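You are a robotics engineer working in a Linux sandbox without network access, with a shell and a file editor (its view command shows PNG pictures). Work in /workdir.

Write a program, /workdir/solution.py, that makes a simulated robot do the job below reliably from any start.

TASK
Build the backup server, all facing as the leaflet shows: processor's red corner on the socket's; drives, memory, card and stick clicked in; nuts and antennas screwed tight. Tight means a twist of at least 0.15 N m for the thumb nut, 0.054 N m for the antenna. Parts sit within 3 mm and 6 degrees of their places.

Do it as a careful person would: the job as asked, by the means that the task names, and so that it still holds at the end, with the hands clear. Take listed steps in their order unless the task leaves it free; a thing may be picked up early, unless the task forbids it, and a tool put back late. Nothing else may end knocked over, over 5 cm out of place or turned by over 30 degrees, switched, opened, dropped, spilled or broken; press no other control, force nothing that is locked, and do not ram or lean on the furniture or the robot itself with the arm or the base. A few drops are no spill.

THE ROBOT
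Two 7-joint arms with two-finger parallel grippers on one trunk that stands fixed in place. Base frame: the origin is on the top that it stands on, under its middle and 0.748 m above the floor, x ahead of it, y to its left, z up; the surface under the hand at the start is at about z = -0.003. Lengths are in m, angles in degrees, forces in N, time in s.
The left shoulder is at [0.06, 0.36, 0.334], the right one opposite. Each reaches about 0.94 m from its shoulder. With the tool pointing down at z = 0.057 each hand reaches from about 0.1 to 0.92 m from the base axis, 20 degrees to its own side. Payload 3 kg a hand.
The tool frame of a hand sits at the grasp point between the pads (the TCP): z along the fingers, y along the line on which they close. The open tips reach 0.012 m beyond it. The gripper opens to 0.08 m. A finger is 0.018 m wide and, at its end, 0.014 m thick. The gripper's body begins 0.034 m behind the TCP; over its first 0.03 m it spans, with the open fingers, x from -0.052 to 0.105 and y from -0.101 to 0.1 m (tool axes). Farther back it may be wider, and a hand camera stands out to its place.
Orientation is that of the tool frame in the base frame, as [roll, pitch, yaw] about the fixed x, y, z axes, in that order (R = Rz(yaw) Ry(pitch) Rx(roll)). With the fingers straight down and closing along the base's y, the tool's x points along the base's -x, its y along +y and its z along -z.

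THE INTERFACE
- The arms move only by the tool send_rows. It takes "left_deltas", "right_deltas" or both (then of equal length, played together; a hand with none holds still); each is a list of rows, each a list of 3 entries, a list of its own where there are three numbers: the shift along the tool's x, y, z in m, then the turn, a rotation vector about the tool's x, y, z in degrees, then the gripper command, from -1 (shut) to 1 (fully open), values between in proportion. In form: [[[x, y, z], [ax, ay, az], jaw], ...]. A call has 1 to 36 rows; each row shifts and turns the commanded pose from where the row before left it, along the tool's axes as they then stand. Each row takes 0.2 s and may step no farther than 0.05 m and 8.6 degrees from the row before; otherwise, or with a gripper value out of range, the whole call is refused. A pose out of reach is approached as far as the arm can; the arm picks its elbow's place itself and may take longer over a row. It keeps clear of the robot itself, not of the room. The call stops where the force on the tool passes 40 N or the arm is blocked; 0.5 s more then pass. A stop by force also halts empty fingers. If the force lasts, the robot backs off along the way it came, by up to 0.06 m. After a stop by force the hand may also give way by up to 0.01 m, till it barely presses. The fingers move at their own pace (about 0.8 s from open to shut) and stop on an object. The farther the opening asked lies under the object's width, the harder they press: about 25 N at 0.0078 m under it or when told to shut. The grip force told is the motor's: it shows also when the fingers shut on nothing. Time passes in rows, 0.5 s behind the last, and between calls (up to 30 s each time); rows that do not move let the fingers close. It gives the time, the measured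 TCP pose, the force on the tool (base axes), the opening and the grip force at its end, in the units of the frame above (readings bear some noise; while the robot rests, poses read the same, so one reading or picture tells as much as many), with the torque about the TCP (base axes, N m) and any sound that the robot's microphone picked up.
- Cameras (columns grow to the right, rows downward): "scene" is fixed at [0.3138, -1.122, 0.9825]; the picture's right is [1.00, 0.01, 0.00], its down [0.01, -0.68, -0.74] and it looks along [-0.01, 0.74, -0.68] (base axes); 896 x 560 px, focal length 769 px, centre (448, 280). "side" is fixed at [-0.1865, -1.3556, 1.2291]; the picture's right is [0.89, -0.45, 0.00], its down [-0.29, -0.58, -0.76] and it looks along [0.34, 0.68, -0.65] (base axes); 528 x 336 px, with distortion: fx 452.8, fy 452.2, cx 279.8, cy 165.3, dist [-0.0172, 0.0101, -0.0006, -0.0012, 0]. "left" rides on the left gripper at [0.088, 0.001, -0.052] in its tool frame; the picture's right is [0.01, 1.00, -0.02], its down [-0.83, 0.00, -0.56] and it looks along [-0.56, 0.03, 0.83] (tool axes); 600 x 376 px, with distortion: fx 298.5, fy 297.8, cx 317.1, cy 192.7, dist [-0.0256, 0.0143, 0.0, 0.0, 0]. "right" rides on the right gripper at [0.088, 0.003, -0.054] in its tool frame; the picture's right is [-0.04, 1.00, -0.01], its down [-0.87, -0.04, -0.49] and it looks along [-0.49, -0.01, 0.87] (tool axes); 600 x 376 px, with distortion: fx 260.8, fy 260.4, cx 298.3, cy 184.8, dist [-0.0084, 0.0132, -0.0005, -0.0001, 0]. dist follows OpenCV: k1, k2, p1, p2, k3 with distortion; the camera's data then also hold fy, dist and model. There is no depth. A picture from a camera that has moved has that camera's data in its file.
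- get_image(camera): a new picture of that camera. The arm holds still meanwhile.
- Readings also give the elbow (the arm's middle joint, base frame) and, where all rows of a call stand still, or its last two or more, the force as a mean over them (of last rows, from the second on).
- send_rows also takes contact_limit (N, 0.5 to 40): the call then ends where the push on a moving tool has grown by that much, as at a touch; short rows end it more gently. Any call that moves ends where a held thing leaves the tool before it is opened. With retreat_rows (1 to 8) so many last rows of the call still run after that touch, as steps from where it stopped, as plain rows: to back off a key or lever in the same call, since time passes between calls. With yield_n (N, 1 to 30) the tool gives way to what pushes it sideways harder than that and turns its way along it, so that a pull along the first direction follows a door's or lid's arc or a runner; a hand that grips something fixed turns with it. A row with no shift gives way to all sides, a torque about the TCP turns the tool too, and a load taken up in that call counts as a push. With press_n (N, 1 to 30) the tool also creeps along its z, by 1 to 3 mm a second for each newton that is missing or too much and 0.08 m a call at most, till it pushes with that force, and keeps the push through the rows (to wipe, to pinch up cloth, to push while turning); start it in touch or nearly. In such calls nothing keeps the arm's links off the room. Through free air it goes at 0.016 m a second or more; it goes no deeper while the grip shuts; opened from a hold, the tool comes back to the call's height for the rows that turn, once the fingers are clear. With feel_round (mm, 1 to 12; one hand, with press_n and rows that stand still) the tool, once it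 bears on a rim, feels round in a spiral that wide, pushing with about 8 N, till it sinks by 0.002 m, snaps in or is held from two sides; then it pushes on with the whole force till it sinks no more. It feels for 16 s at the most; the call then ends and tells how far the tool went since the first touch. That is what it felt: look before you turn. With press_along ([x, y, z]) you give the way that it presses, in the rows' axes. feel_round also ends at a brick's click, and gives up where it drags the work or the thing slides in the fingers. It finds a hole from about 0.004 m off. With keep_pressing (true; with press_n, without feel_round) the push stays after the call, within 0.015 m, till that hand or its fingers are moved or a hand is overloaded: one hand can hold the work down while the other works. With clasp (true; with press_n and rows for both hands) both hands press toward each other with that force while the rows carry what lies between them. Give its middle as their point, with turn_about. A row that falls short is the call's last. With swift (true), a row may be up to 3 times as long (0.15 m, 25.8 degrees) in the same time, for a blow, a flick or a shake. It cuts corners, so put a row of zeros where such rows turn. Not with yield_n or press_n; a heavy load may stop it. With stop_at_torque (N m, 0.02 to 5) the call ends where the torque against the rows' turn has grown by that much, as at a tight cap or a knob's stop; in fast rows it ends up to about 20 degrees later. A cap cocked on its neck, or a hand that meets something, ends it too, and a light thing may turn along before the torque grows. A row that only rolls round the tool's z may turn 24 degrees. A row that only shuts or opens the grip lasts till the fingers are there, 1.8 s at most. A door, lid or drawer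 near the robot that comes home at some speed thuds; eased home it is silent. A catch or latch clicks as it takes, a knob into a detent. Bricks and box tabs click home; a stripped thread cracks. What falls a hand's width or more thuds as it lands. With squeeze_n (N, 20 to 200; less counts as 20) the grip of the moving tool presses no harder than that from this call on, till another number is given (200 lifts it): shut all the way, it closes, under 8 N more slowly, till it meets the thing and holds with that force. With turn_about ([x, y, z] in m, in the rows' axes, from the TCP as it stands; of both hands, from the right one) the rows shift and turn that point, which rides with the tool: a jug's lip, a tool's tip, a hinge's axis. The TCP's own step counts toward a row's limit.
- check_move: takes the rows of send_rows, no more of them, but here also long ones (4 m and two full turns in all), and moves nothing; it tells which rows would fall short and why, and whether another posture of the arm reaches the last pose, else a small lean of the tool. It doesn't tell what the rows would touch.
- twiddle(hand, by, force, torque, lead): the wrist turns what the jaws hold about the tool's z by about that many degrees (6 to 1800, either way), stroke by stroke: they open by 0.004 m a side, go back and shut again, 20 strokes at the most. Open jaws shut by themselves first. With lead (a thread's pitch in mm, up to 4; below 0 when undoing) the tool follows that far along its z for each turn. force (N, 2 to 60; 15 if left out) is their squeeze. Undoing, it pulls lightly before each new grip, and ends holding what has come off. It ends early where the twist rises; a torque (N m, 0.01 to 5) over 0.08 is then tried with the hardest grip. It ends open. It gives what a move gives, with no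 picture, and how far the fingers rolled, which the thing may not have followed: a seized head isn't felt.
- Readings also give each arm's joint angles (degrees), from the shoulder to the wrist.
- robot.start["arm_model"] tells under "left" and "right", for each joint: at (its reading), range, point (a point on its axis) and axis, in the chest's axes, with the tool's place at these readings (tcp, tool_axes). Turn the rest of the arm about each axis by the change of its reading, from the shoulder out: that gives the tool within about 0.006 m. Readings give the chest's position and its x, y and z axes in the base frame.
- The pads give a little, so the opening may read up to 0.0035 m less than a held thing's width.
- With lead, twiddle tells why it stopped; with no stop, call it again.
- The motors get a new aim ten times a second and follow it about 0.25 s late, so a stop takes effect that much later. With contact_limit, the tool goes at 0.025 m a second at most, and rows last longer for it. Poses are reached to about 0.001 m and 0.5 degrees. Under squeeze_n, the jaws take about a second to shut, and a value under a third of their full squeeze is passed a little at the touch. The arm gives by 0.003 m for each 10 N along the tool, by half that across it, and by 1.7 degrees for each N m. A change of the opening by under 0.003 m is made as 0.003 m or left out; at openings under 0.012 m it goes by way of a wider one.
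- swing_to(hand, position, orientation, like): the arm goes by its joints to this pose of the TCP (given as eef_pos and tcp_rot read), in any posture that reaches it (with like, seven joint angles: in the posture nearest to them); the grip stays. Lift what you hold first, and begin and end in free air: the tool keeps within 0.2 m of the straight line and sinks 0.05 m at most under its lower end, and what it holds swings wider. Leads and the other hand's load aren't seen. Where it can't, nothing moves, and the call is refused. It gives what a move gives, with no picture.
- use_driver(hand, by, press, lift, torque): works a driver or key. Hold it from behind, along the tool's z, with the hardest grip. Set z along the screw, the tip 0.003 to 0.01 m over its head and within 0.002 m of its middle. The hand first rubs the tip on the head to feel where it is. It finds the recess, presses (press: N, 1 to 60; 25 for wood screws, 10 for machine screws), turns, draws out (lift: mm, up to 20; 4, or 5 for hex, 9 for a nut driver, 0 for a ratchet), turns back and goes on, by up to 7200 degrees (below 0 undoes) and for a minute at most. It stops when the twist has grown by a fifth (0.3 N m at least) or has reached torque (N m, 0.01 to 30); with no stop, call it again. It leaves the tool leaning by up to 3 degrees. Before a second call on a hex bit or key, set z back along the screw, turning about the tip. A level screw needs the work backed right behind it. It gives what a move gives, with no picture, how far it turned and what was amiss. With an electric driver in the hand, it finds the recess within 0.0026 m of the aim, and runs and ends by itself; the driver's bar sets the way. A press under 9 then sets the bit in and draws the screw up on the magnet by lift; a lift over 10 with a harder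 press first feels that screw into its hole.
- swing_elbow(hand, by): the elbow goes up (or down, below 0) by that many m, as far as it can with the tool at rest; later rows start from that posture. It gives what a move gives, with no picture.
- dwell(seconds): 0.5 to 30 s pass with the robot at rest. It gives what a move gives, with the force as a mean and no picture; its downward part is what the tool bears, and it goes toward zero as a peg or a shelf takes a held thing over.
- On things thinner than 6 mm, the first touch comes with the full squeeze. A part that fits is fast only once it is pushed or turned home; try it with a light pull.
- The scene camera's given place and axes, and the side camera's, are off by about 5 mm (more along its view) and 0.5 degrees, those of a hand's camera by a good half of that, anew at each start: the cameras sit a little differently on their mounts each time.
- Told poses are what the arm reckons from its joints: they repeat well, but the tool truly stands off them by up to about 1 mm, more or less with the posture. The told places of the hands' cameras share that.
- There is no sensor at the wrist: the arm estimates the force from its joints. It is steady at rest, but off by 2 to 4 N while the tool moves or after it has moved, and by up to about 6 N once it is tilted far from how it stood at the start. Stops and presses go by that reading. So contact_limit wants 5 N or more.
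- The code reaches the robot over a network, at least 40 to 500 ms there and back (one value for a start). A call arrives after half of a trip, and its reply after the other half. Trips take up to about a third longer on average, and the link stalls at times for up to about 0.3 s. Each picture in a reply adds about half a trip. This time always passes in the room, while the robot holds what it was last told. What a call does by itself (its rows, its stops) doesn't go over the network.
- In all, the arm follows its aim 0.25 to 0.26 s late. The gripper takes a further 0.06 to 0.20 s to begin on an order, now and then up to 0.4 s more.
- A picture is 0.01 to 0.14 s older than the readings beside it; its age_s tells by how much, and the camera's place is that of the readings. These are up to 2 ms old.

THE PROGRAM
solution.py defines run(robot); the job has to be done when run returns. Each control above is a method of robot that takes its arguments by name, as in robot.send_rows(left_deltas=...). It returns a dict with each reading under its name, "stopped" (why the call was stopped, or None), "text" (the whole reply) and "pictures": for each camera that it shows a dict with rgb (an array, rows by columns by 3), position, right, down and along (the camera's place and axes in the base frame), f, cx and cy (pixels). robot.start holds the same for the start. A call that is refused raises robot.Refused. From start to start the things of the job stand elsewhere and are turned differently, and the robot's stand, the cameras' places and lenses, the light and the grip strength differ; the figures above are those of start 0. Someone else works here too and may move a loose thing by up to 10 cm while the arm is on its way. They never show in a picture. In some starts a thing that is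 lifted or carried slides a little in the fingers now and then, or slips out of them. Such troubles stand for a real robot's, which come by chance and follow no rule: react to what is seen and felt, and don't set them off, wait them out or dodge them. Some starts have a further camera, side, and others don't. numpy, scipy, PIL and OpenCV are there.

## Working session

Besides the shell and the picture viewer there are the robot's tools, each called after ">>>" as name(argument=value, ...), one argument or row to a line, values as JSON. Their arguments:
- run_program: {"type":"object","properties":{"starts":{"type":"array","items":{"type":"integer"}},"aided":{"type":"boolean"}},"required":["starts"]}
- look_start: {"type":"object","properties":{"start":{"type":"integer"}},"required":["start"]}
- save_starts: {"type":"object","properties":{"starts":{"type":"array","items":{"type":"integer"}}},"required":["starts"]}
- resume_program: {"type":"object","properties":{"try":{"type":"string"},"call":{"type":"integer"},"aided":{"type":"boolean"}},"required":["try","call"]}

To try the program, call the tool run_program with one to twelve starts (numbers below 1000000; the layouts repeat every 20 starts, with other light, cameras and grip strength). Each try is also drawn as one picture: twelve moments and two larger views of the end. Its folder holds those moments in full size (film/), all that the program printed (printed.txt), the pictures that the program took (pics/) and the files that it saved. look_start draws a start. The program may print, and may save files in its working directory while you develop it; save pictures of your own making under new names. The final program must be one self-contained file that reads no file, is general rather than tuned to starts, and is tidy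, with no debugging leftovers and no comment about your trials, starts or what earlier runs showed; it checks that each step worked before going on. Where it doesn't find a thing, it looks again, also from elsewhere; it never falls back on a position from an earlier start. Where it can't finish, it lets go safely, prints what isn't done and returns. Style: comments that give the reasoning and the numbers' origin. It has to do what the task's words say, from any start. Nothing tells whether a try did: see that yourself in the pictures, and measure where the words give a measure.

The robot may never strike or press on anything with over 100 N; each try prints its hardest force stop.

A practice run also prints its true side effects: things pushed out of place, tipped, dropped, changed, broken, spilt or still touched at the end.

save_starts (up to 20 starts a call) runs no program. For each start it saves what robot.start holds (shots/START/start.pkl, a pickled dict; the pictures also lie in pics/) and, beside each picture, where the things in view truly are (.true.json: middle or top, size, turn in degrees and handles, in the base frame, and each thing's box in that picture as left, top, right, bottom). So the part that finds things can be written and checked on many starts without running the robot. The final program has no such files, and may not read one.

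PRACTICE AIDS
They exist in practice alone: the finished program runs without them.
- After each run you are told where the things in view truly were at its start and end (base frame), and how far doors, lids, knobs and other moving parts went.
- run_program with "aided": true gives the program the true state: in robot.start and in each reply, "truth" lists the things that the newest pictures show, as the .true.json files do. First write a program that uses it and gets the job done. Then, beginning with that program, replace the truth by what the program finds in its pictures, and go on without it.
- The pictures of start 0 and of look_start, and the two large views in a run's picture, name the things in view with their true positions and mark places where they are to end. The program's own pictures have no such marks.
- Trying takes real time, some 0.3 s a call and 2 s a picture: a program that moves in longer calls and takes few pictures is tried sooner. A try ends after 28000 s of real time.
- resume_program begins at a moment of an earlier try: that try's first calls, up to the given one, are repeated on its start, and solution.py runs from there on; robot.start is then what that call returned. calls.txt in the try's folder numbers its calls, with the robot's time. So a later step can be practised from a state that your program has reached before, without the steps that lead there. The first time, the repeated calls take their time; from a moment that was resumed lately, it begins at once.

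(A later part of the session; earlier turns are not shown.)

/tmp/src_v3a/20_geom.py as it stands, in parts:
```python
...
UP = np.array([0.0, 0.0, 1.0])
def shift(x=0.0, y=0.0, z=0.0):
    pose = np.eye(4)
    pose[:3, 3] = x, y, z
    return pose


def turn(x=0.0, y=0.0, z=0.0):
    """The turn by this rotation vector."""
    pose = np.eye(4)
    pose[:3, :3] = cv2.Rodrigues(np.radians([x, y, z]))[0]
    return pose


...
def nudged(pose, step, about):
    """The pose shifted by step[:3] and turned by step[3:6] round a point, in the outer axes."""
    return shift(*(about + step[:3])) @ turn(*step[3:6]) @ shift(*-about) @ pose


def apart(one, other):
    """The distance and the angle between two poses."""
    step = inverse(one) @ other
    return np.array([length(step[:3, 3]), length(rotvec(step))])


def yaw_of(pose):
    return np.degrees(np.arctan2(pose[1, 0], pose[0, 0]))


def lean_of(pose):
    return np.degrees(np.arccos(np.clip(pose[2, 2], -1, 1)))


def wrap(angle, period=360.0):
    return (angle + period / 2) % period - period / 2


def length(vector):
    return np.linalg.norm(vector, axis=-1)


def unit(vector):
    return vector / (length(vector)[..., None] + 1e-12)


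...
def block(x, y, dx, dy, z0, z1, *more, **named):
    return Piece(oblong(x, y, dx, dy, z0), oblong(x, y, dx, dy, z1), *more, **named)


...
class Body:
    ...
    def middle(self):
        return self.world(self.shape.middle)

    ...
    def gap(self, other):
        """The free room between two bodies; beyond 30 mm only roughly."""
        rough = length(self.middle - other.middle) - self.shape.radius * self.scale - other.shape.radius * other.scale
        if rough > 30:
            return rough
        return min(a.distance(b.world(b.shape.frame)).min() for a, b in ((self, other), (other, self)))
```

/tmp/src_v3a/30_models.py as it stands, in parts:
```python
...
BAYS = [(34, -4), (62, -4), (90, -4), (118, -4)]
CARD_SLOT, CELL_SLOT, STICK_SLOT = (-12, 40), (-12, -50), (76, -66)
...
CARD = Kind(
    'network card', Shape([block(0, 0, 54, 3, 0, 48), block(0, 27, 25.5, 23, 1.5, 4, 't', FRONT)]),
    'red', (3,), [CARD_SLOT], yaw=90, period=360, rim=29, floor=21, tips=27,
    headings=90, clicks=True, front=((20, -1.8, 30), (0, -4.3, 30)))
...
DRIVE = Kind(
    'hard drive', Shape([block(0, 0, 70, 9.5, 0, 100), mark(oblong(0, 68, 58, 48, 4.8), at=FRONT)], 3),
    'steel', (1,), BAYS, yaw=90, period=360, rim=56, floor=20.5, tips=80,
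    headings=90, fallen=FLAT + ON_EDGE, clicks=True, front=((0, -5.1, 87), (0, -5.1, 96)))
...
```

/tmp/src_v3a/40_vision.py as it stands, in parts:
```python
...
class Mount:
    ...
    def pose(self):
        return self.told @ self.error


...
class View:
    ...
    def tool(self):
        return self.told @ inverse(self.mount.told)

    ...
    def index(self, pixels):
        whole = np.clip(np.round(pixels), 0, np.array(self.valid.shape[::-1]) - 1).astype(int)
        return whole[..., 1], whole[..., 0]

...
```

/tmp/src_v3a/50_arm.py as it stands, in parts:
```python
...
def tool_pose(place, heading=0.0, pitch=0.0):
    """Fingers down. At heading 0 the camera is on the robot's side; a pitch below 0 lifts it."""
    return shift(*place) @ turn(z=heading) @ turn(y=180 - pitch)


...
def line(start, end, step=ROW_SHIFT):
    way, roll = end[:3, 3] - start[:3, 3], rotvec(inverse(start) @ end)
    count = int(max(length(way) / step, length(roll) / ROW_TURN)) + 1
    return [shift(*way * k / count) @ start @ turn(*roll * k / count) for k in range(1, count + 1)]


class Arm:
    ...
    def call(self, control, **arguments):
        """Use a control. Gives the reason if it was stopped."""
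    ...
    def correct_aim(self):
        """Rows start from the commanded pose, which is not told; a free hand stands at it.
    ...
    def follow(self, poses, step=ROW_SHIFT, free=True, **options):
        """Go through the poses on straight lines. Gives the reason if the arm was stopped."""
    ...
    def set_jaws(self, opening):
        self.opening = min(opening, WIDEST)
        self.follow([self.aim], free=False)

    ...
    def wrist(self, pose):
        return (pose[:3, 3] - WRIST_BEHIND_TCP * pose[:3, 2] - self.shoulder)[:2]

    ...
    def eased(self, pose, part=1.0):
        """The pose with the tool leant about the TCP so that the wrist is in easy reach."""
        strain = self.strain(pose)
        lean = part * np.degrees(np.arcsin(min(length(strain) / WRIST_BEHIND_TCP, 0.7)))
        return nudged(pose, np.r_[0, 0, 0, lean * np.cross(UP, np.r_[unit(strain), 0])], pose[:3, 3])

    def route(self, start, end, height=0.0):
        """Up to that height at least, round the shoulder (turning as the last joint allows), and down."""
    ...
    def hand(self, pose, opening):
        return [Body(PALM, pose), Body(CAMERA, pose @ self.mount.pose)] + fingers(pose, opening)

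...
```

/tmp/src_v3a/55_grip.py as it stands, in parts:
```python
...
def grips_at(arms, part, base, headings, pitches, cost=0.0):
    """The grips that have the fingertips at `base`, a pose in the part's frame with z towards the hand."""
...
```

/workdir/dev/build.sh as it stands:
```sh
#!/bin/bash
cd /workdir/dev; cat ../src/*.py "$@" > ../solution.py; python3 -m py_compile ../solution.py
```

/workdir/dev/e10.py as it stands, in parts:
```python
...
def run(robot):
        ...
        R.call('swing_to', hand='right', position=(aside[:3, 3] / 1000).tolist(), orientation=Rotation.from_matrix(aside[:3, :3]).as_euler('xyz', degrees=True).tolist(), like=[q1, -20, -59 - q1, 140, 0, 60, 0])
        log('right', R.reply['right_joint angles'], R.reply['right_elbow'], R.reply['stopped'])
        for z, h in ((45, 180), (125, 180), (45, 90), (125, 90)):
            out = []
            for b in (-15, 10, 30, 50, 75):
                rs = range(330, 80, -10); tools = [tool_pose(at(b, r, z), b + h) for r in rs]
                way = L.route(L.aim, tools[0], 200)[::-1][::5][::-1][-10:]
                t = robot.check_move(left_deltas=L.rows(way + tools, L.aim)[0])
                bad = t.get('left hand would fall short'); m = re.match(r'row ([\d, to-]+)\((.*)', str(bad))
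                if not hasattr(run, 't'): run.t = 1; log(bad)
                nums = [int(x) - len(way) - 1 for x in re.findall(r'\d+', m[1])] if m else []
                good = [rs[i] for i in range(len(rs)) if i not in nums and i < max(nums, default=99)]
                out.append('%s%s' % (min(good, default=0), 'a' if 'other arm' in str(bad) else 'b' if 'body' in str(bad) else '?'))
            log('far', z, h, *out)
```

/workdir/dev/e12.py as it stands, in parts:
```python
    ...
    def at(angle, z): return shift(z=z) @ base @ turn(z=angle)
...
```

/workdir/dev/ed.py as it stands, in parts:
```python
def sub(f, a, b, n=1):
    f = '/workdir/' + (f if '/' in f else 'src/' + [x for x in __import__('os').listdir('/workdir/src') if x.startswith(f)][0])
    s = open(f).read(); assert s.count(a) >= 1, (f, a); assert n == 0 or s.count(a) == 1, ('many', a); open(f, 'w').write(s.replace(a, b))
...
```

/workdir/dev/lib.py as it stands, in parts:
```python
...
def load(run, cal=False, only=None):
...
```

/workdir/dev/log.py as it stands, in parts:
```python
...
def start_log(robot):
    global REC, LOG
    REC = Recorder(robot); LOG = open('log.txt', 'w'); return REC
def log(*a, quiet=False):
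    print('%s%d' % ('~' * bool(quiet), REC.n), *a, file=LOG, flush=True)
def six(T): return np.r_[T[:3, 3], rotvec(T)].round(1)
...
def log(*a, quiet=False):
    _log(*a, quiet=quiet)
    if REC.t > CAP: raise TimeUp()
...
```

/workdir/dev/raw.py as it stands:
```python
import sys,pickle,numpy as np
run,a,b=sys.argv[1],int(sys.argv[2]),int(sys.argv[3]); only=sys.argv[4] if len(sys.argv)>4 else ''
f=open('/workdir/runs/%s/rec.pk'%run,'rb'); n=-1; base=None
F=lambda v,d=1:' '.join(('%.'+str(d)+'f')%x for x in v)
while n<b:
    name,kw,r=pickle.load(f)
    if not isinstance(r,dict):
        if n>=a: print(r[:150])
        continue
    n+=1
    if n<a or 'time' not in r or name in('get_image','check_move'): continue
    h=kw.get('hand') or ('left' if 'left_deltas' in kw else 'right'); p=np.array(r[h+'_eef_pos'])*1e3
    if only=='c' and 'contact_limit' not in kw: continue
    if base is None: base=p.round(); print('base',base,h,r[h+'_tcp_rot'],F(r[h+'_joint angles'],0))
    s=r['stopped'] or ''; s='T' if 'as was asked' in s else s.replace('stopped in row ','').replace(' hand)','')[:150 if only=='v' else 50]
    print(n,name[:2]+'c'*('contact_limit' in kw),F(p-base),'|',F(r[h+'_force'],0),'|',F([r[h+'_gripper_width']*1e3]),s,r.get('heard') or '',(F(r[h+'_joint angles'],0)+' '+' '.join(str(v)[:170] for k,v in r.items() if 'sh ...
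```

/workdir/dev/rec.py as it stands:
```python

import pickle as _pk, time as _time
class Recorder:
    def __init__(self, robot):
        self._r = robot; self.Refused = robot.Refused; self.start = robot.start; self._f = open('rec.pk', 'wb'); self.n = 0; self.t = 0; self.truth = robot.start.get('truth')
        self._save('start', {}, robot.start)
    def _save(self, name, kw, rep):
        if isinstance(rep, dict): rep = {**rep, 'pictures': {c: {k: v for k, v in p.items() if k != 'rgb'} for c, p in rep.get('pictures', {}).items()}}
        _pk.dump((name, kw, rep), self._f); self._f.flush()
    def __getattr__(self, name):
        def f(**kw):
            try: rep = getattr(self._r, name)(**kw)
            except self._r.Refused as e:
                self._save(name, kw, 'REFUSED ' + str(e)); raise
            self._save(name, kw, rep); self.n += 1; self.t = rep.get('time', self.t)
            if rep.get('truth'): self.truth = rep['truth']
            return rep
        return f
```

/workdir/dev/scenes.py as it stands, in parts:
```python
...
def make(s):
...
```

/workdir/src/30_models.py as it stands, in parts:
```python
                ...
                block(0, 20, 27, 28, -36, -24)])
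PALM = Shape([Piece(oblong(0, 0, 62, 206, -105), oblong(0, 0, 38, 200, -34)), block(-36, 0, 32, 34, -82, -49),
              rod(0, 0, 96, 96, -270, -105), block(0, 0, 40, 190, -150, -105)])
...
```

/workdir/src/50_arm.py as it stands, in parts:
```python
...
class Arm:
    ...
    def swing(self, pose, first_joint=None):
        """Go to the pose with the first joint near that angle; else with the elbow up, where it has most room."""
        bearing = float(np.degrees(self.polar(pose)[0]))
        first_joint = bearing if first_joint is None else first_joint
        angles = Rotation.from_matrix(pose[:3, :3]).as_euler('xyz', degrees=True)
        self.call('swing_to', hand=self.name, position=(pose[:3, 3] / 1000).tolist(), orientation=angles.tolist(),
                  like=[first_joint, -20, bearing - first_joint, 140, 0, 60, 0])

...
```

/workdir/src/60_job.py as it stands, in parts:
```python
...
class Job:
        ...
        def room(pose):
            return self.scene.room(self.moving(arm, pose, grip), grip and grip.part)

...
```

```bash
cd /workdir && tail -3 runs/023_start56/calls.txt; cat > dev/e13.py <<'E'

def run(robot):
    robot = start_log(robot)
    A = Arm(robot, 'left'); A.opening = 0; base = A.aim; last = [None]
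    def T(): return A.reply['left_ft_torque'][2]
    def st(*tag):
        s = [t for t in REC.truth if t['name'] == 'backup server'][0]; n = [t for t in REC.truth if t['name'] == 'thumb nut' and t['centre'][2] > .04][0]; f = [t for t in REC.truth if 'fan' in t['name']][0]
        log(*tag, (A.reply['stopped'] or '')[:40], A.reply.get('heard') or '', A.reply.get('fingers rolled') or '',
            'S', s['yaw'], 'N', round(n['centre'][2] * 1e3), last[0] and wrap(last[0] - n['yaw']), 'F', f['tilt']); last[0] = n['yaw']
    def roll(a, b, step, **kw):
        n = int(np.ceil(abs(b - a) / step))
        rows, aim = A.rows([base @ turn(z=x) for x in np.linspace(a, b, n + 1)[1:]], A.aim)
        s = A.call('send_rows', left_deltas=rows, **kw)
        if not s: A.aim = aim
    st('start'); now = 0
    for k in range(14):
        A.set_jaws(28); roll(now, -130, 23, squeeze_n=20 if k < 7 else 200); A.correct_aim(); a = T(); A.set_jaws(0); b = T()
        roll(-130, -70, 10); now = -70; c = T(); g = A.reply['left_grasp_force']; w = A.width
        A.follow([A.aim] * 3, free=False); d = T()
        A.set_jaws(28); e = T(); A.follow([A.aim] * 3, free=False)
        st(k, g, w, 'open', a, 'shut', b, 'turned', c, d, 'open', e, T())
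    for k in range(3):
        A.call('twiddle', hand='left', by=120, force=25, lead=0.8, torque=0.25); st('twiddle')
E
dev/build.sh rec.py log.py e13.py
```

```text
438 677.7 s send_rows
439 680.5 s send_rows
440 680.6 s get_image
```

>>> resume_program(
  try="023_start56",
  call=410,
  aided=true,
)

```text
start 56: the program ran to its end; ended at 835 s after 102 calls; force stops 0; side effects: the hand isn't clear of server fan; picture: runs/024_start56/film.png
truly, at the start (base frame, m): backup server middle [0.268, -0.037, 0.03], turned -12.0 degrees; processor middle [0.325, 0.184, 0.01], turned -5.0 degrees; heat sink middle [0.398, 0.307, 0.012], turned -95.0 degrees; cooling fan middle [0.484, 0.3, 0.005], turned -95.0 degrees; hard drive middle [0.224, -0.301, 0.047], turned -5.0 degrees; hard drive middle [0.272, -0.304, 0.047], turned -5.0 degrees; hard drive middle [0.301, -0.299, 0.047], turned -7.0 degrees; hard drive middle [0.352, -0.293, 0.047], turned -2.0 degrees; memory module middle [0.258, 0.333, 0.014], turned 72.0 degrees; memory module middle [0.343, 0.312, 0.014], turned 82.0 degrees; network card middle [0.217, -0.42, 0.022], turned 175.0 degrees; boot stick middle [0.304, -0.421, 0.024], turned 90.0 degrees; thumb nut middle [0.39, 0.147, 0.007], turned -104.0 degrees; antenna middle [0.415, -0.33, 0.047], turned -77.0 degrees; thumb nut middle [0.501, 0.171, 0.007], turned 66.0 degrees; antenna middle [0.431, -0.413, 0.047], turned 175.0 degrees
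truly, at the end (base frame, m): backup server middle [0.268, -0.036, 0.03], turned -12.0 degrees; coin cell middle [0.247, -0.08, 0.021], turned 169.0 degrees; heat sink middle [0.184, -0.053, 0.032], turned 169.0 degrees; cooling fan middle [0.183, -0.054, 0.055], turned 169.0 degrees; hard drive middle [0.225, -0.3, 0.047], turned -5.0 degrees; hard drive middle [0.272, -0.304, 0.047], turned -5.0 degrees; hard drive middle [0.301, -0.299, 0.047], turned -7.0 degrees; hard drive middle [0.352, -0.293, 0.047], turned -2.0 degrees; memory module middle [0.201, 0.031, 0.028], turned -12.0 degrees; memory module middle [0.195, 0.003, 0.027], turned -12.0 degrees; network card middle [0.266, 0.004, 0.036], turned -13.0 degrees; boot stick middle [0.305, -0.421, 0.024], turned 90.0 degrees; thumb nut middle [0.149, -0.046, 0.063], turned 45.0 degrees; antenna middle [0.415, -0.329, 0.047], turned -77.0 degrees; thumb nut middle [0.501, 0.171, 0.007], turned 66.0 degrees; antenna middle [0.431, -0.413, 0.047], turned 175.0 degrees
```

```bash
cd /workdir && cat runs/024_start56/log.txt | cut -c1-200
```

```text
1 start    S -12.0 N 64 None F 1
8 0 20.5 20.299999999999997 open -0.07 shut -0.02 turned -0.14 -0.12 open -0.12 -0.14    S -12.0 N 64 60.0 F 2
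15 1 19.9 19.099999999999998 open -0.11 shut -0.09 turned -0.12 -0.12 open -0.12 -0.1    S -12.0 N 64 60.0 F 3
22 2 19.7 20.299999999999997 open -0.09 shut -0.07 turned -0.1 -0.08 open -0.11 -0.1    S -12.0 N 64 60.0 F 4
29 3 19.8 20.299999999999997 open 0.0 shut 0.02 turned -0.09 -0.09 open -0.14 -0.13    S -12.0 N 64 60.0 F 6
36 4 20.7 19.099999999999998 open -0.19 shut -0.18 turned -0.07 -0.05 open -0.03 -0.05    S -12.0 N 64 60.0 F 7
43 5 19.4 19.099999999999998 open -0.08 shut -0.09 turned -0.15 -0.15 open -0.11 -0.11    S -12.0 N 64 45.0 F 8
50 6 20.2 19.099999999999998 open -0.09 shut -0.13 turned -0.01 -0.12 open -0.14 -0.14    S -12.0 N 64 44.0 F 8
57 7 42.5 18.700000000000003 open -0.08 shut -0.05 turned 0.11 0.01 open -0.04 -0.07    S -12.0 N 64 44.0 F 9
64 8 41.9 20.299999999999997 open -0.07 shut -0.02 turned 0.01 0.0 open -0.17 -0.19    S -12.0 N 63 26.0 F 9
71 9 41.4 19.900000000000002 open 0.0 shut 0.09 turned 0.14 -0.03 open -0.16 -0.16    S -12.0 N 63 6.0 F 9
78 10 42.0 19.099999999999998 open -0.12 shut -0.03 turned 0.0 0.04 open -0.1 -0.11    S -12.0 N 63 7.0 F 9
85 11 41.8 18.700000000000003 open -0.08 shut -0.13 turned 0.12 0.01 open -0.05 -0.06    S -12.0 N 63 7.0 F 9
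92 12 41.9 20.299999999999997 open -0.02 shut 0.02 turned 0.09 0.01 open -0.06 -0.06    S -12.0 N 63 22.0 F 9
99 13 41.9 20.299999999999997 open -0.07 shut 0.04 turned 0.03 -0.07 open -0.16 -0.14    S -12.0 N 63 3.0 F 10
100 twiddle the twist at the wrist rose to the torqu  72.0 S -12.0 N 63 -4.0 F 10
101 twiddle   120.0 S -12.0 N 63 5.0 F 10
102 twiddle   120.0 S -12.0 N 63 4.0 F 10
```

```bash
cd /workdir && python3 - <<'E'
s=open('dev/e13.py').read()
i=s.index("    st('start')")
s=s[:i]+'''    st('start')
    for k in range(14):
        A.set_jaws(28); A.follow([base @ turn(z=-150)], squeeze_n=200); t = REC.t
        A.call('twiddle', hand='left', by=90 if k < 10 else 150, force=60, lead=0.8, torque=0.25 if k < 12 else 0.4)
        st(k, (A.pose - base)[:3, 3].round(1), round(A.reply['left_joint angles'][6]), round(A.reply['left_joint angles'][0]), A.reply.get('strokes'), '%ds' % (REC.t - t))
'''
open('dev/e14.py','w').write(s)
E
dev/build.sh rec.py log.py e14.py; python3 dev/raw.py 023_start56 0 92 v | awk 'NR%12==4' | cut -c1-100
```

```text
4 se -110.2 642.4 -261.7 | 1 -0 -1 | 28.1   134 18 -49 150 39 22 33 
19 se -109.9 642.0 -263.0 | -1 -0 0 | 28.5   133 18 -48 150 38 22 32 
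34 se -110.4 642.2 -264.1 | 0 1 0 | 28.1   132 18 -47 150 39 21 31 
49 se -109.9 642.6 -265.2 | 2 1 -0 | 28.1   131 18 -46 150 39 21 31 
64 se -110.1 642.8 -266.1 | 2 1 -0 | 28.1   131 18 -46 150 40 21 30 
79 se -110.1 642.3 -266.7 | 0 0 -0 | 28.5   131 19 -46 150 39 21 31 
```

>>> resume_program(
  try="023_start56",
  call=410,
  aided=true,
)

```text
start 56: the program ran to its end; ended at 852 s after 43 calls; force stops 0; side effects: the hand isn't clear of server fan; picture: runs/025_start56/film.png
truly, at the start (base frame, m): backup server middle [0.268, -0.037, 0.03], turned -12.0 degrees; processor middle [0.325, 0.184, 0.01], turned -5.0 degrees; heat sink middle [0.398, 0.307, 0.012], turned -95.0 degrees; cooling fan middle [0.484, 0.3, 0.005], turned -95.0 degrees; hard drive middle [0.224, -0.301, 0.047], turned -5.0 degrees; hard drive middle [0.272, -0.304, 0.047], turned -5.0 degrees; hard drive middle [0.301, -0.299, 0.047], turned -7.0 degrees; hard drive middle [0.352, -0.293, 0.047], turned -2.0 degrees; memory module middle [0.258, 0.333, 0.014], turned 72.0 degrees; memory module middle [0.343, 0.312, 0.014], turned 82.0 degrees; network card middle [0.217, -0.42, 0.022], turned 175.0 degrees; boot stick middle [0.304, -0.421, 0.024], turned 90.0 degrees; thumb nut middle [0.39, 0.147, 0.007], turned -104.0 degrees; antenna middle [0.415, -0.33, 0.047], turned -77.0 degrees; thumb nut middle [0.501, 0.171, 0.007], turned 66.0 degrees; antenna middle [0.431, -0.413, 0.047], turned 175.0 degrees
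truly, at the end (base frame, m): backup server middle [0.268, -0.036, 0.03], turned -12.0 degrees; heat sink middle [0.185, -0.053, 0.032], turned 169.0 degrees; cooling fan middle [0.183, -0.054, 0.055], turned 169.0 degrees; hard drive middle [0.225, -0.3, 0.047], turned -5.0 degrees; hard drive middle [0.272, -0.304, 0.047], turned -5.0 degrees; hard drive middle [0.301, -0.299, 0.047], turned -7.0 degrees; hard drive middle [0.352, -0.293, 0.047], turned -2.0 degrees; memory module middle [0.201, 0.031, 0.028], turned -12.0 degrees; memory module middle [0.195, 0.003, 0.027], turned -12.0 degrees; network card middle [0.266, 0.004, 0.036], turned -12.0 degrees; boot stick middle [0.305, -0.421, 0.024], turned 90.0 degrees; thumb nut middle [0.15, -0.046, 0.063], turned 54.0 degrees; antenna middle [0.415, -0.329, 0.047], turned -77.0 degrees; thumb nut middle [0.501, 0.171, 0.007], turned 66.0 degrees; antenna middle [0.431, -0.413, 0.047], turned 175.0 degrees; drive board middle [0.33, -0.366, 0.005], turned -95.0 degrees
```

```bash
cd /workdir && cat runs/025_start56/log.txt | cut -c1-200
```

```text
1 start    S -12.0 N 64 None F 1
4 0 [-0.3 -0.1 -0.1] -46 46 2 14s   90.0 S -12.0 N 64 85.0 F 2
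7 1 [-0.2  0.  -0.1] -43 40 2 7s   90.0 S -12.0 N 64 90.0 F 4
10 2 [-0.4  0.2 -0.4] -40 37 2 7s   90.0 S -12.0 N 64 90.0 F 6
13 3 [0.  0.4 0. ] -40 35 2 6s   90.0 S -12.0 N 64 90.0 F 8
16 4 [-0.1  0.1 -0.1] -11 42 2 15s the twist at the wrist rose to the torqu  39.0 S -12.0 N 64 57.0 F 8
19 5 [0.1 0.4 0.1] 26 50 2 12s the twist at the wrist rose to the torqu  12.0 S -12.0 N 64 4.0 F 9
22 6 [ 0.2  0.1 -0.3] 22 50 2 12s the twist at the wrist rose to the torqu  18.0 S -12.0 N 64 4.0 F 9
25 7 [ 0.1  0.4 -0.1] 18 48 2 13s the twist at the wrist rose to the torqu  22.0 S -12.0 N 64 5.0 F 9
28 8 [ 0.1  0.5 -0.5] 39 53 2 14s the twist at the wrist rose to the torqu  31.0 S -12.0 N 63 11.0 F 9
31 9 [ 0.3  0.  -0.2] 24 50 2 13s the twist at the wrist rose to the torqu  17.0 S -12.0 N 63 23.0 F 9
34 10 [ 0.4 -0.1 -0.1] 26 50 2 12s the twist at the wrist rose to the torqu  12.0 S -12.0 N 63 1.0 F 9
37 11 [ 0.1  0.5 -0.4] 25 49 2 12s the twist at the wrist rose to the torqu  12.0 S -12.0 N 63 1.0 F 9
40 12 [0.1 0.5 0.1] 16 47 2 12s the twist at the wrist rose to the torqu  21.0 S -12.0 N 63 11.0 F 10
43 13 [ 0.1  1.4 -0.6] -10 41 2 18s the twist at the wrist rose to the torqu  73.0 S -12.0 N 63 28.0 F 10
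```

```bash
cd /workdir
cat > dev/jn.py <<'E'
import sys,pickle,numpy as np
run,h,a,b=sys.argv[1],sys.argv[2],int(sys.argv[3]),int(sys.argv[4]); th=float(sys.argv[5]) if len(sys.argv)>5 else 25
f=open('/workdir/runs/%s/rec.pk'%run,'rb'); n=-1; last=None
while n<b:
    try: name,kw,r=pickle.load(f)
    except EOFError: break
    if not isinstance(r,dict): continue
    n+=1
    if n<a or 'time' not in r or h+'_joint angles' not in r: continue
    q=np.array(r[h+'_joint angles'])
    if last is None or abs(q-last)[[0,2]].max()>th or (name[:2]=='sw' and kw.get('hand')==h):
        print(n,name[:2],*q.round().astype(int),'|',*(np.array(r[h+'_eef_pos'])*1e3).round().astype(int)); last=q
E
python3 - <<'E'
import pickle,numpy as np
s=pickle.load(open('/workdir/runs/020_start46/rec.pk','rb'))[2]
for h in('left','right'): print(h,np.round(s['arm_model'][h]['axis'],1).tolist())
E
python3 dev/jn.py 020_start51 left 0 400 45 | tail -32
```

```text
left [[0.0, 0.0, -1.0], [-0.2, 1.0, 0.0], [0.4, 0.1, -0.9], [-0.2, 1.0, 0.0], [-0.9, -0.1, 0.4], [-0.2, 1.0, -0.0], [0.0, 0.0, 1.0]]
right [[0.0, 0.0, 1.0], [-0.4, 0.9, 0.0], [0.0, 0.0, 1.0], [-0.5, 0.9, 0.0], [0.8, 0.4, -0.5], [-0.5, 0.9, 0.0], [0.0, 0.0, -1.0]]
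0 st 16 19 4 106 -2 55 20 | 655 151 245
8 sw -104 -38 40 145 26 68 -20 | 260 690 340
9 sw 2 -49 -51 144 -38 75 33 | 260 690 340
20 se 48 20 -46 99 14 110 -2 | 524 277 324
38 sw -104 -38 40 145 26 68 -21 | 260 691 340
85 sw 2 -49 -52 144 -38 76 33 | 260 691 340
87 se 73 30 -10 91 4 96 -2 | 292 -136 220
101 se -6 -26 -28 141 -14 63 -18 | 395 610 341
103 sw -104 -38 40 145 26 68 -21 | 260 690 340
285 sw 2 -49 -51 144 -38 75 33 | 260 690 340
289 se 112 -8 -51 168 -10 40 -87 | 168 138 88
310 se 12 -60 -57 142 -47 84 41 | 262 690 338
311 sw -104 -38 40 145 26 68 -20 | 260 689 340
343 sw 2 -49 -51 144 -38 75 33 | 260 690 340
347 se 62 -4 -51 170 -11 19 22 | 352 282 84
358 se 151 6 -77 149 -30 19 -103 | 196 -94 166
373 se 101 -6 -64 171 -25 13 41 | 280 148 86
379 se 164 -18 -138 163 -73 12 -1 | 280 148 40
388 sw 163 -15 -136 165 -65 11 -7 | 279 148 47
391 sw 160 -13 -132 166 -61 11 -11 | 279 148 53
396 sw 160 -13 -132 166 -61 11 -11 | 279 148 53
399 sw 160 -13 -132 166 -61 11 -11 | 279 148 53
```

```bash
cd /workdir && python3 dev/raw.py 020_start51 373 392 v | cut -c1-250; python3 dev/jn.py 020_start45 right 330 470 30 | head -14
```

```text
base [280. 148.  86.] left [179.9, -0.3, 160.0] 101 -6 -64 171 -25 13 41
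373 se 0.2 -0.2 -0.4 | -2 -0 -1 | 79.8   101 -6 -64 171 -25 13 41 
376 se 0.1 0.5 -1.0 | -3 -1 0 | 79.8   113 -9 -80 170 -39 14 -30 
378 se 0.1 0.7 -1.2 | -3 -1 0 | 33.6   113 -9 -80 170 -39 14 -30 
379 se -0.3 -0.1 -45.8 | -2 0 2 | 33.6   164 -18 -138 163 -73 12 -1 
381 sec -0.5 0.1 -66.5 | -3 -1 1 | 33.6   157 -28 -134 159 -88 20 9 
382 se -0.5 0.1 -66.5 | -3 -1 1 | 18.5   157 -28 -134 159 -88 19 9 
383 se -1.3 0.1 -42.8 | -1 1 -0 | 18.5   138 -32 -115 162 -85 29 4 
384 se -1.1 -0.1 -39.7 | -0 1 0 | 18.5   136 -32 -114 162 -84 29 3 
385 se -1.2 -0.1 -39.7 | -0 1 0 | 18.5   136 -32 -114 162 -84 29 3 
386 se -1.0 0.1 -38.7 | -1 -1 -1 | 18.5   136 -31 -114 162 -83 29 3 
387 se -1.0 0.1 -38.7 | -2 -0 -1 | 18.5   136 -31 -114 162 -83 29 3 
388 sw -0.9 0.1 -38.9 | -2 0 0 | 18.5   163 -15 -136 165 -65 11 -7 
389 se -1.3 -0.2 -33.4 | -2 0 0 | 18.5   160 -13 -132 166 -61 11 -11 
390 se -1.3 -0.2 -33.4 | -2 0 0 | 18.5   160 -13 -132 166 -61 11 -11 
391 sw -1.3 -0.2 -33.4 | -2 0 0 | 18.5   160 -13 -132 166 -61 11 -11 
392 se -1.3 -0.2 -33.4 | -2 0 0 | 18.5   160 -13 -132 166 -61 11 -11 
330 se 6 30 31 137 -44 22 -10 | 410 -37 34
345 se -29 21 68 141 -35 36 -97 | 409 -39 141
349 se 2 24 36 140 -36 25 -16 | 410 -39 66
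408 se -53 -2 22 165 1 52 -18 | 243 -472 90
419 se -19 -21 62 161 112 49 46 | 341 -48 184
444 se -53 -39 118 115 45 53 -106 | 270 198 169
456 se -87 -38 153 96 15 70 -14 | 265 206 130
460 sw -96 -35 164 97 8 70 -10 | 266 206 140
463 sw -96 -35 164 97 8 70 -10 | 266 206 140
468 sw -96 -35 164 97 8 70 -10 | 266 206 140
```

```bash
cd /workdir && grep -v "^~" runs/020_start46/log.txt | awk '$1>=560 && $1<1100' | cut -c1-110 | awk '{k=$2 $5 $6 $7 $8 $9; if (k!=last) print; last=k}' | grep -v "server\|pushed\|entered" | tail -62 | head -60
```

```text
807 GIVEN UP processor: it does not enter its seat
815 == memory module [259. 419.  22.] 1446s
867 == memory module [291. 418.  23.] 1538s
916   seated [-0.1 -0.1  1.2] 0.4 0.71 true [0.7 0.1 1.3] y-1 t1
916 == network card [ 194. -331.   32.] 1617s
916   MAKE ROOM
916 == hard drive [ 220. -206.   58.] 1617s
916   option (115, np.float64(12.6)) left w 72 lean 20 along 0
940   option (124, np.float64(5.8)) left w 56 lean 10 along 0
942   option (180, np.float64(4.3)) left w 56 lean 0 along 0
944   MAKE ROOM
944 == hard drive [ 254. -208.   58.] 1665s
969   option (90, np.float64(16.6)) left w 56 lean 20 along 0
970   option (124, np.float64(13.3)) left w 56 lean 10 along 0
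972   option (180, np.float64(4.3)) left w 56 lean 0 along 0
974   option (376, np.float64(7.2)) right w 56 lean 30 along 0
978   MAKE ROOM
978 == hard drive [ 288. -209.   58.] 1726s
1005   option (90, np.float64(16.6)) left w 56 lean 20 along 0
1006   option (124, np.float64(13.3)) left w 56 lean 10 along 0
1008   option (180, np.float64(4.3)) left w 56 lean 0 along 0
1010   option (376, np.float64(14.4)) right w 56 lean 30 along 0
1014   TROUBLE no hand gets at it
1015 == network card [ 194. -331.   32.] 1802s
1018   option (90, np.float64(16.6)) left w 56 lean 20 along 0
1019   option (124, np.float64(13.3)) left w 56 lean 10 along 0
1021   option (180, np.float64(4.3)) left w 56 lean 0 along 0
1023   option (376, np.float64(14.4)) right w 56 lean 30 along 0
1026   TROUBLE no hand gets at it
1027 == network card [ 194. -331.   32.] 1822s
1030   option (90, np.float64(16.6)) left w 56 lean 20 along 0
1031   option (124, np.float64(13.3)) left w 56 lean 10 along 0
1033   option (180, np.float64(4.3)) left w 56 lean 0 along 0
1035   option (376, np.float64(14.4)) right w 56 lean 30 along 0
1038   TROUBLE no hand gets at it
1039 == network card [ 194. -331.   32.] 1843s
1042   option (90, np.float64(16.6)) left w 56 lean 20 along 0
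1043   option (124, np.float64(13.3)) left w 56 lean 10 along 0
1045   option (180, np.float64(4.3)) left w 56 lean 0 along 0
1047   option (376, np.float64(14.4)) right w 56 lean 30 along 0
1050   TROUBLE no hand gets at it
1051 == network card [ 194. -331.   32.] 1864s
1054   option (90, np.float64(16.6)) left w 56 lean 20 along 0
1055   option (124, np.float64(13.3)) left w 56 lean 10 along 0
1057   option (180, np.float64(4.3)) left w 56 lean 0 along 0
1059   option (376, np.float64(14.4)) right w 56 lean 30 along 0
1062   TROUBLE no hand gets at it
1063 == network card [ 194. -331.   32.] 1885s
1066   option (90, np.float64(16.6)) left w 56 lean 20 along 0
1067   option (124, np.float64(13.3)) left w 56 lean 10 along 0
1069   option (180, np.float64(4.3)) left w 56 lean 0 along 0
1071   option (376, np.float64(14.4)) right w 56 lean 30 along 0
1074   TROUBLE no hand gets at it
1075 == network card [ 194. -331.   32.] 1906s
1078   option (90, np.float64(16.6)) left w 56 lean 20 along 0
1079   option (124, np.float64(13.3)) left w 56 lean 10 along 0
1081   option (180, np.float64(4.3)) left w 56 lean 0 along 0
1083   option (376, np.float64(14.4)) right w 56 lean 30 along 0
1086   TROUBLE no hand gets at it
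1086 GIVEN UP network card: no hand gets at it
```

```bash
cd /workdir && cat > dev/cm.py <<'E'
import sys,pickle,re
run=sys.argv[1]; a,b=int(sys.argv[2]),int(sys.argv[3])
f=open('/workdir/runs/%s/rec.pk'%run,'rb'); n=-1
while n<b:
    name,kw,r=pickle.load(f)
    if not isinstance(r,dict): continue
    n+=1
    if n>=a and name=='check_move':
        k=list(kw)[0]; t=' '.join(str(v) for key,v in r.items() if 'short' in key)
        print(n,k[0],len(kw[k]),re.sub(r'(\d+)(, \d+)+, (\d+)',r'\1..\3',t)[:int(sys.argv[4]) if len(sys.argv)>4 else 200])
E
python3 dev/cm.py 020_start46 1018 1025 330; cat dev/scenes.py
```

```text
1018 l 36 row 36 (row 36: the arm would meet the robot's body; short by 0.04 m and 1.0 degrees; no clear posture reaches the last pose from here; it does with the tool turned by [-9.0, 12.0, 4.0] degrees about the base axes)
1019 l 36 row 36 (row 36: the arm would meet the robot's body; short by 0.037 m and 1.0 degrees; no clear posture reaches the last pose from here; it does with the tool turned by [-9.0, 12.0, 4.0] degrees about the base axes)
1020 l 36 row 35, 36 (row 35: the arm would meet the robot's body; short by 0.004 m and 0.0 degrees; no clear posture reaches the last pose from here; it does with the tool turned by [1.0, 15.0, 0.0] degrees about the base axes)
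1021 l 36 row 36 (row 36: the arm would meet the robot's body; short by 0.041 m and 8.0 degrees; no clear posture reaches the last pose from here; it does with the tool turned by [1.0, 15.0, 0.0] degrees about the base axes)
1022 l 36 row 35, 36 (row 35: the arm would meet the robot's body; short by 0.006 m and 1.0 degrees; no clear posture reaches the last pose from here; it does with the tool turned by [-19.0, 23.0, 0.0] degrees about the base axes)
1023 l 36 row 35, 36 (row 35: the arm would meet the robot's body; short by 0.005 m and 1.0 degrees; no clear posture reaches the last pose from here; it does with the tool turned by [-19.0, 23.0, 0.0] degrees about the base axes)
exec(open('/workdir/dev/lib.py').read())
def _one(s):
    views,mounts,T=load(survey_run(s),cal=True); B=load.server
    return dict(server=(B.pose,B.scale),leaf=find_leaflet(views[2:9]+views[14:21],B.pose[2,3]).pose,mounts=[(mounts[h].told,mounts[h].error) for h in ('left','right')],parts=[(k.name,b.pose) for k,b in true_parts(T,B.scale)])
if not os.path.exists('/workdir/v/scenes.pk'): pickle.dump(pmap(_one,range(20)),open('/workdir/v/scenes.pk','wb'))
SC=pickle.load(open('/workdir/v/scenes.pk','rb'))
def make(s):
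    D=SC[s]; job=Job.__new__(Job); job.scene=sc=Scene([np.array([60,360*q,334.]) for q in (1,-1)]); job.working=None; job.grip=None; job.arms=[]
    for nm,(told,err) in zip(('left','right'),D['mounts']):
        a=Arm.__new__(Arm); a.name=nm; a.side=1 if nm=='left' else -1; a.shoulder=np.array([60,360*a.side,334.]); a.mount=Mount(); a.mount.told=told; a.mount.error=err; job.arms.append(a)
    sc.server=Body(SERVER,*D['server']); S=sc.server.scale; sc.fixed.append(Body(LEAFLET,D['leaf'])); sc.table=sc.server.pose[2,3]
    left=list(D['parts'])
    for p in sc.parts:
        m=[i for i,x in enumerate(left) if x[0]==p.kind.name]
        if m: p.body=Body(p.kind.shape,left.pop(m[0])[1],S)
    return job
```

```bash
cd /workdir
cat dev/ed.py; cat > v/t.py <<'E'
exec(open('/workdir/dev/ed.py').read())
sub('30','block(-36, 0, 32, 34, -82, -49)','block(-36, 0, 34, 44, -82, -43.5)')
E
python3 v/t.py; cat > v/t.py <<'E'
exec(open('/workdir/dev/scenes.py').read())
for s in (6,9):
    job=make(s); sc=job.scene; L=job.arms[0]
    card=[p for p in sc.parts if p.kind is CARD][0]
    print(s,card.body.middle.round(),yaw_of(card.body.pose).round(),[(p.kind.name[:4],*p.body.middle.round()[:2]) for p in sc.parts if p.body and length(p.body.middle-card.body.middle)<170 and p is not card])
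    for p in sc.parts:
        if p.kind is DRIVE: p.body=None
    arm=job.arms[int(card.body.middle[1]>0)]
    seat=sc.seat(CARD,CARD_SLOT,0)
    for more in (0,6,12):
        for hd in (90,270):
            out=[]
            for g in grips_at([arm],card,shift(0,0,27*sc.server.scale+more),(hd,),range(-50,51,5)):
                if g.tool[0,2]<-0.3:
                    g.seat=seat; hand=g.hand(sc.server.pose@seat,g.width+5)
                    out.append('%d:%d/%d'%(round(180-lean_of(g.tool)),sc.room(g.hand(card.body.pose,g.width+6),card),sc.room(hand,card)))
            print(more,hd,round(g.width),*out)
E
python3 v/t.py | sed 's/np.float64//g'
```

```text
def sub(f, a, b, n=1):
    f = '/workdir/' + (f if '/' in f else 'src/' + [x for x in __import__('os').listdir('/workdir/src') if x.startswith(f)][0])
    s = open(f).read(); assert s.count(a) >= 1, (f, a); assert n == 0 or s.count(a) == 1, ('many', a); open(f, 'w').write(s.replace(a, b))
def between(f, a, b, new):
    f = '/workdir/src/' + [x for x in __import__('os').listdir('/workdir/src') if x.startswith(f)][0]
    s = open(f).read(); i = s.index(a); j = s.index(b, i) if b else len(s); open(f, 'w').write(s[:i] + new + s[j:])
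6 [ 193. -332.   31.] -95.0 [('hard', (220.0), (-206.0)), ('hard', (254.0), (-209.0)), ('hard', (288.0), (-210.0)), ('boot', (250.0), (-337.0))]
0 90 56 50:-9/-7 45:-6/-5 40:-3/-2 35:-2/0 30:-11/1 25:-20/4 20:-28/6
0 270 56 20:13/6 25:12/4 30:4/1 35:-3/0 40:-12/-2 45:-20/-6 50:-28/-14
6 90 56 50:-5/-3 45:-2/0 40:1/1 35:-2/4 30:-11/6 25:-20/8 20:-28/10
6 270 56 20:13/10 25:17/8 30:10/6 35:2/4 40:-6/1 45:-14/0 50:-22/-8
12 90 56 50:-1/1 45:1/3 40:6/6 35:-2/8 30:-11/10 25:-20/13 20:-28/15
12 270 56 20:13/15 25:17/13 30:16/10 35:8/8 40:0/6 45:-8/3 50:-16/-2
9 [ 195. -324.   28.] -96.0 [('hard', (207.0), (-196.0)), ('hard', (244.0), (-190.0)), ('boot', (245.0), (-321.0))]
0 90 56 50:-5/-7 45:-2/-5 40:0/-3 35:3/0 30:-7/1 25:-17/4 20:-22/6
0 270 56 20:14/6 25:12/4 30:9/1 35:1/0 40:-8/-3 45:-18/-5 50:-27/-14
6 90 56 50:-1/-3 45:1/-1 40:5/1 35:3/4 30:-7/6 25:-17/8 20:-22/10
6 270 56 20:19/10 25:18/8 30:15/6 35:7/4 40:-2/1 45:-12/-1 50:-21/-8
12 90 56 50:2/0 45:6/3 40:9/6 35:3/8 30:-7/10 25:-17/13 20:-22/15
12 270 56 20:19/15 25:19/13 30:20/10 35:13/8 40:3/6 45:-6/3 50:-15/-2
```

```bash
cd /workdir && cat > v/t.py <<'E'
exec(open('/workdir/dev/scenes.py').read())
for s in (6,9):
    job=make(s); sc=job.scene; L=job.arms[0]
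    card=[p for p in sc.parts if p.kind is CARD][0]
    D=sorted([p.body for p in sc.parts if p.kind is DRIVE],key=lambda b:b.middle[0])
    print(s,[b.middle[:2].round() for b in D],six(sc.server.pose) if 0 else '')
    arm=job.arms[int(card.body.middle[1]>0)]
    seat=sc.seat(CARD,CARD_SLOT,0)
    for more in (0,6):
        for g in grips_at([arm],card,shift(0,0,27*sc.server.scale+more),(270,),range(-30,31,5)):
            if g.tool[0,2]<-0.3:
                h1=g.hand(card.body.pose,g.width+6); h2=g.hand(sc.server.pose@seat,g.width+5)
                print(more,round(180-lean_of(g.tool)),'camx',round(g.tool[0,0],1),'mat',[round(min(o.gap(b) for o in h1)) for b in D],'bays',[round(min(o.gap(D[0].at(sc.server.pose@sc.seat(DRIVE,bay,0))) for o in h2)) for bay in BAYS])
E
python3 v/t.py | sed 's/np.float64//g;s/array//g'
```

```text
6 [([ 220., -206.]), ([ 254., -209.]), ([ 288., -210.]), ([ 378., -204.])] 
0 20 camx 0.9 mat [-9, -5, 18, 56] bays [7, 28, 48, 42]
0 25 camx 0.9 mat [-9, -10, 13, 53] bays [11, 32, 48, 43]
0 30 camx 0.9 mat [-9, -10, 7, 50] bays [13, 35, 49, 44]
6 20 camx 0.9 mat [-9, -2, 21, 57] bays [7, 28, 48, 43]
6 25 camx 0.9 mat [-9, -8, 15, 54] bays [13, 32, 49, 44]
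6 30 camx 0.9 mat [-9, -10, 9, 51] bays [18, 35, 49, 45]
9 [([ 207., -196.]), ([ 244., -190.]), ([ 331., -209.]), ([ 362., -213.])] 
0 20 camx 0.9 mat [-7, 0, 32, 40] bays [7, 29, 48, 43]
0 25 camx 0.9 mat [-5, 0, 42, 36] bays [11, 32, 49, 44]
0 30 camx 0.9 mat [-2, 0, 36, 32] bays [14, 36, 50, 45]
6 20 camx 0.9 mat [-7, 1, 34, 41] bays [7, 29, 48, 43]
6 25 camx 0.9 mat [-5, 1, 31, 37] bays [12, 32, 49, 44]
6 30 camx 0.9 mat [-2, 1, 36, 34] bays [18, 36, 50, 45]
```

```bash
cd /workdir && cat > dev/e15.py <<'E'

import re
def run(robot):
    robot = start_log(robot)
    A = Arm(robot, 'left'); A.opening = 0; base = A.aim
    def q(): return np.round(A.reply['left_joint angles']).astype(int)
    def ck(tag, poses):
        poses = [p for a, b in zip([A.aim] + poses, poses) for p in line(a, b, 15)]
        r = robot.check_move(left_deltas=A.rows(poses, A.aim)[0])
        log(tag, len(poses), re.sub(r'(\d+)(, \d+)+, (\d+)', r'\1..\3', str(r.get('left hand would fall short')))[:210])
    out = np.r_[unit(A.wrist(base)), 0]
    def lean(p, a): return nudged(p, np.r_[0, 0, 0, a * np.cross(UP, out)], p[:3, 3])
    log(q())
    ck('up', [shift(z=100) @ base])
    for a in (10, 25): ck('lean%d' % a, [lean(shift(z=20) @ base, a), lean(shift(z=180) @ base, a)])
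    ck('out', [shift(*out * 50 + UP * 50) @ base, shift(*out * 50 + UP * 180) @ base])
    for a in (-60, 60): ck('roll%d' % a, [base @ turn(z=a), shift(z=100) @ base @ turn(z=a)])
    pose = lean(shift(z=80) @ base, 10); t = REC.t
    def swing(pose, like):
        t = REC.t
        try: A.call('swing_to', hand='left', position=(pose[:3, 3] / 1000).tolist(), orientation=Rotation.from_matrix(pose[:3, :3]).as_euler('xyz', degrees=True).tolist(), like=like)
        except Trouble as e: log(e)
        log('swing', q(), apart(A.pose, pose).round(1), A.reply['stopped'], round(A.width), round(REC.t - t))
    swing(pose, q().tolist())
    A.follow([lean(shift(z=200) @ base, 15)]); log(q(), A.pose[:3, 3].round())
    swing(A.aim, [44, -20, 0, 140, 0, 60, 0])
    for h in (-135, -90, -45, 0, 45, 90, 135):
        res = []
        for r in (270, 290, 305, 320, 340, 360):
            p = tool_pose(np.r_[A.shoulder[:2] + out[:2] * r, 20], -44 - 45 + h); hi = A.eased(shift(z=180) @ p)
            poses = A.route(A.aim, shift(z=60) @ p, 200)[::-1][::2][::-1] + line(shift(z=60) @ p, p, 20) + line(p, shift(z=60) @ p, 20) + [hi]
            t = str(robot.check_move(left_deltas=A.rows(poses, A.aim)[0]).get('left hand would fall short'))
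            res.append('ok' if t == 'None' else '%s/%d%s' % (re.findall(r'\d+', t)[0], len(poses), t.split(': ')[1][:22]))
        log(h, *res)
E
dev/build.sh rec.py log.py e15.py
```

```text
(no output)
```

>>> resume_program(
  try="020_start51",
  call=384,
)

```text
start 51: the program ran to its end; ended at 641 s after 52 calls; force stops 0; side effects: server nut0 is still touched; picture: runs/026_start51/film.png
truly, at the start (base frame, m): backup server middle [0.279, -0.097, 0.033], turned -26.0 degrees; processor middle [0.221, 0.136, 0.014], turned -163.0 degrees; heat sink middle [0.262, 0.269, 0.016], turned -80.0 degrees; cooling fan middle [0.345, 0.283, 0.008], turned -80.0 degrees; hard drive middle [0.203, -0.362, 0.049], turned 3.0 degrees; hard drive middle [0.244, -0.362, 0.049], turned 7.0 degrees; hard drive middle [0.317, -0.35, 0.049], turned 6.0 degrees; hard drive middle [0.384, -0.341, 0.049], turned 10.0 degrees; memory module middle [0.119, 0.245, 0.018], turned 88.0 degrees; memory module middle [0.198, 0.261, 0.018], turned 103.0 degrees; network card middle [0.24, -0.476, 0.025], turned -174.0 degrees; boot stick middle [0.314, -0.457, 0.027], turned -84.0 degrees; thumb nut middle [0.28, 0.148, 0.01], turned -75.0 degrees; antenna middle [0.418, -0.359, 0.049], turned 155.0 degrees; thumb nut middle [0.291, 0.109, 0.01], turned 148.0 degrees; antenna middle [0.443, -0.431, 0.049], turned -174.0 degrees
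truly, at the end (base frame, m): backup server middle [0.279, -0.097, 0.033], turned -25.0 degrees; coin cell middle [0.248, -0.135, 0.024], turned -25.0 degrees; processor middle [0.195, -0.094, 0.019], turned -25.0 degrees; heat sink middle [0.194, -0.093, 0.035], turned -26.0 degrees; cooling fan middle [0.195, -0.093, 0.053], turned 154.0 degrees; hard drive middle [0.203, -0.362, 0.049], turned 3.0 degrees; hard drive middle [0.244, -0.361, 0.049], turned 7.0 degrees; hard drive middle [0.318, -0.35, 0.049], turned 6.0 degrees; hard drive middle [0.384, -0.34, 0.049], turned 10.0 degrees; memory module middle [0.231, -0.018, 0.031], turned 155.0 degrees; memory module middle [0.218, -0.043, 0.031], turned 155.0 degrees; network card middle [0.286, -0.058, 0.038], turned -26.0 degrees; boot stick middle [0.314, -0.457, 0.027], turned -84.0 degrees; thumb nut middle [0.277, 0.149, 0.238], turned -76.0 degrees; antenna middle [0.418, -0.358, 0.049], turned 155.0 degrees; thumb nut middle [0.291, 0.109, 0.01], turned 148.0 degrees
```

```bash
cd /workdir && cat runs/026_start51/log.txt | cut -c1-250
```

```text
1 [ 136  -32 -114  162  -84   29    3]
2 up 7 row 1..7 (row 1: the arm would meet the robot's body; short by 0.014 m and 0.0 degrees; another posture of the arm reaches the last pose)
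3 lean10 13 None
4 lean25 15 None
5 out 14 None
6 roll-60 15 row 9..15 (row 9: the arm would meet the robot's body; short by 0.013 m and 0.0 degrees; another posture of the arm reaches the last pose)
7 roll60 15 row 9..15 (row 9: the arm would meet the robot's body; short by 0.014 m and 0.0 degrees; another posture of the arm reaches the last pose)
8 swing [102 -23 -66 165 -35  41 -29] [0.2 0.3] None 18 635
9 [ 94 -42 -50 156 -29  72 -29] [279. 148. 247.]
10 swing [ 71 -31 -27 158 -14  66 -42] [0.6 0.2] None 18 1
16 -135 10/19the arm would meet the 11/19joint 4 at its end (1  ok ok ok ok
22 -90 ok ok ok ok ok ok
28 -45 ok ok ok ok ok ok
34 0 ok ok ok ok ok ok
40 45 ok ok ok ok ok ok
46 90 ok ok ok ok ok ok
52 135 ok ok ok ok ok ok
```

```bash
cd /workdir
grep -n "== memory" runs/020_start48/log.txt | head -3; awk '/== memory/{f=1} /== network/{exit} f' runs/020_start48/log.txt | sed 's/np.float64//g' | grep -v "option\|~.* server" | cut -c1-170 | head -30
```

```text
47:187 == memory module [209. 238.  22.] 279s
59:280 == memory module [ 388. -210.   36.] 421s
64:290 == memory module [ 388. -210.   36.] 432s
187 == memory module [209. 238.  22.] 279s
~195   located 2 [ 0.5 -0.4 -0.1  0.  -0.  -0.3] 0.73 0.27 0 [-0.4  1.   0.2] y0 t0 
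~198   pre 0.82 [-0.4  1.   0.2] y0 t0
~200   width 71.0 71.0 39.8 [0.5 0.2 1.1]
263   entered 29 [ 0.5 -0.3 -2.3] [ 0.3 -0.5 -2.3] [-0.7 -2.1 -1. ]
268   pushed 5 ((-3.5), 5) ((-4.4), 4) ((-5.2), 4) [ 0.4 -4.9] [-0.5 -2.3 -5.2  0.1 -0.   0.1] 
277   seated [-0.4 -2.2  1.6] 3.1 0.43 true [ -1.2 -26.7 -17.8] y0 t90
277   TROUBLE it is not home
280 == memory module [ 388. -210.   36.] 421s
285   pre 0.55 [ -1.2 -26.7 -19.3] y0 t90
287   width 0.0 71.0 30.8 [0.5 0.6 0.3]
287   TROUBLE the fingers did not close on it
290 == memory module [ 388. -210.   36.] 432s
300   TROUBLE the hand fell short
301 == memory module [ 388. -210.   36.] 475s
309   TROUBLE the hand fell short
310 == memory module [ 388. -210.   36.] 501s
320   TROUBLE the hand fell short
321 == memory module [ 388. -210.   36.] 537s
332   pre 0.54 [ -1.2 -26.7 -19.3] y0 t90
334   width 0.0 71.0 31.4 [0.7 0.1 0.2]
334   TROUBLE the fingers did not close on it
337 == memory module [ 388. -210.   36.] 578s
344   TROUBLE the hand fell short
344 GIVEN UP memory module: the hand fell short
347 == memory module [280. 237.  22.] 606s
~357   located 2 [ 0.1 -0.7 -0.1  0.   0.  -0.3] 0.67 0.27 0 [-0.   0.8  0.2] y0 t0 
~360   pre 0.73 [-0.   0.8  0.2] y0 t0
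~362   width 71.0 71.0 39.6 [0.1 0.1 1.1]
~371   entered 2 [ 0.2  0.  -2.4] [ 0.2 -0.1 -2.5]
```

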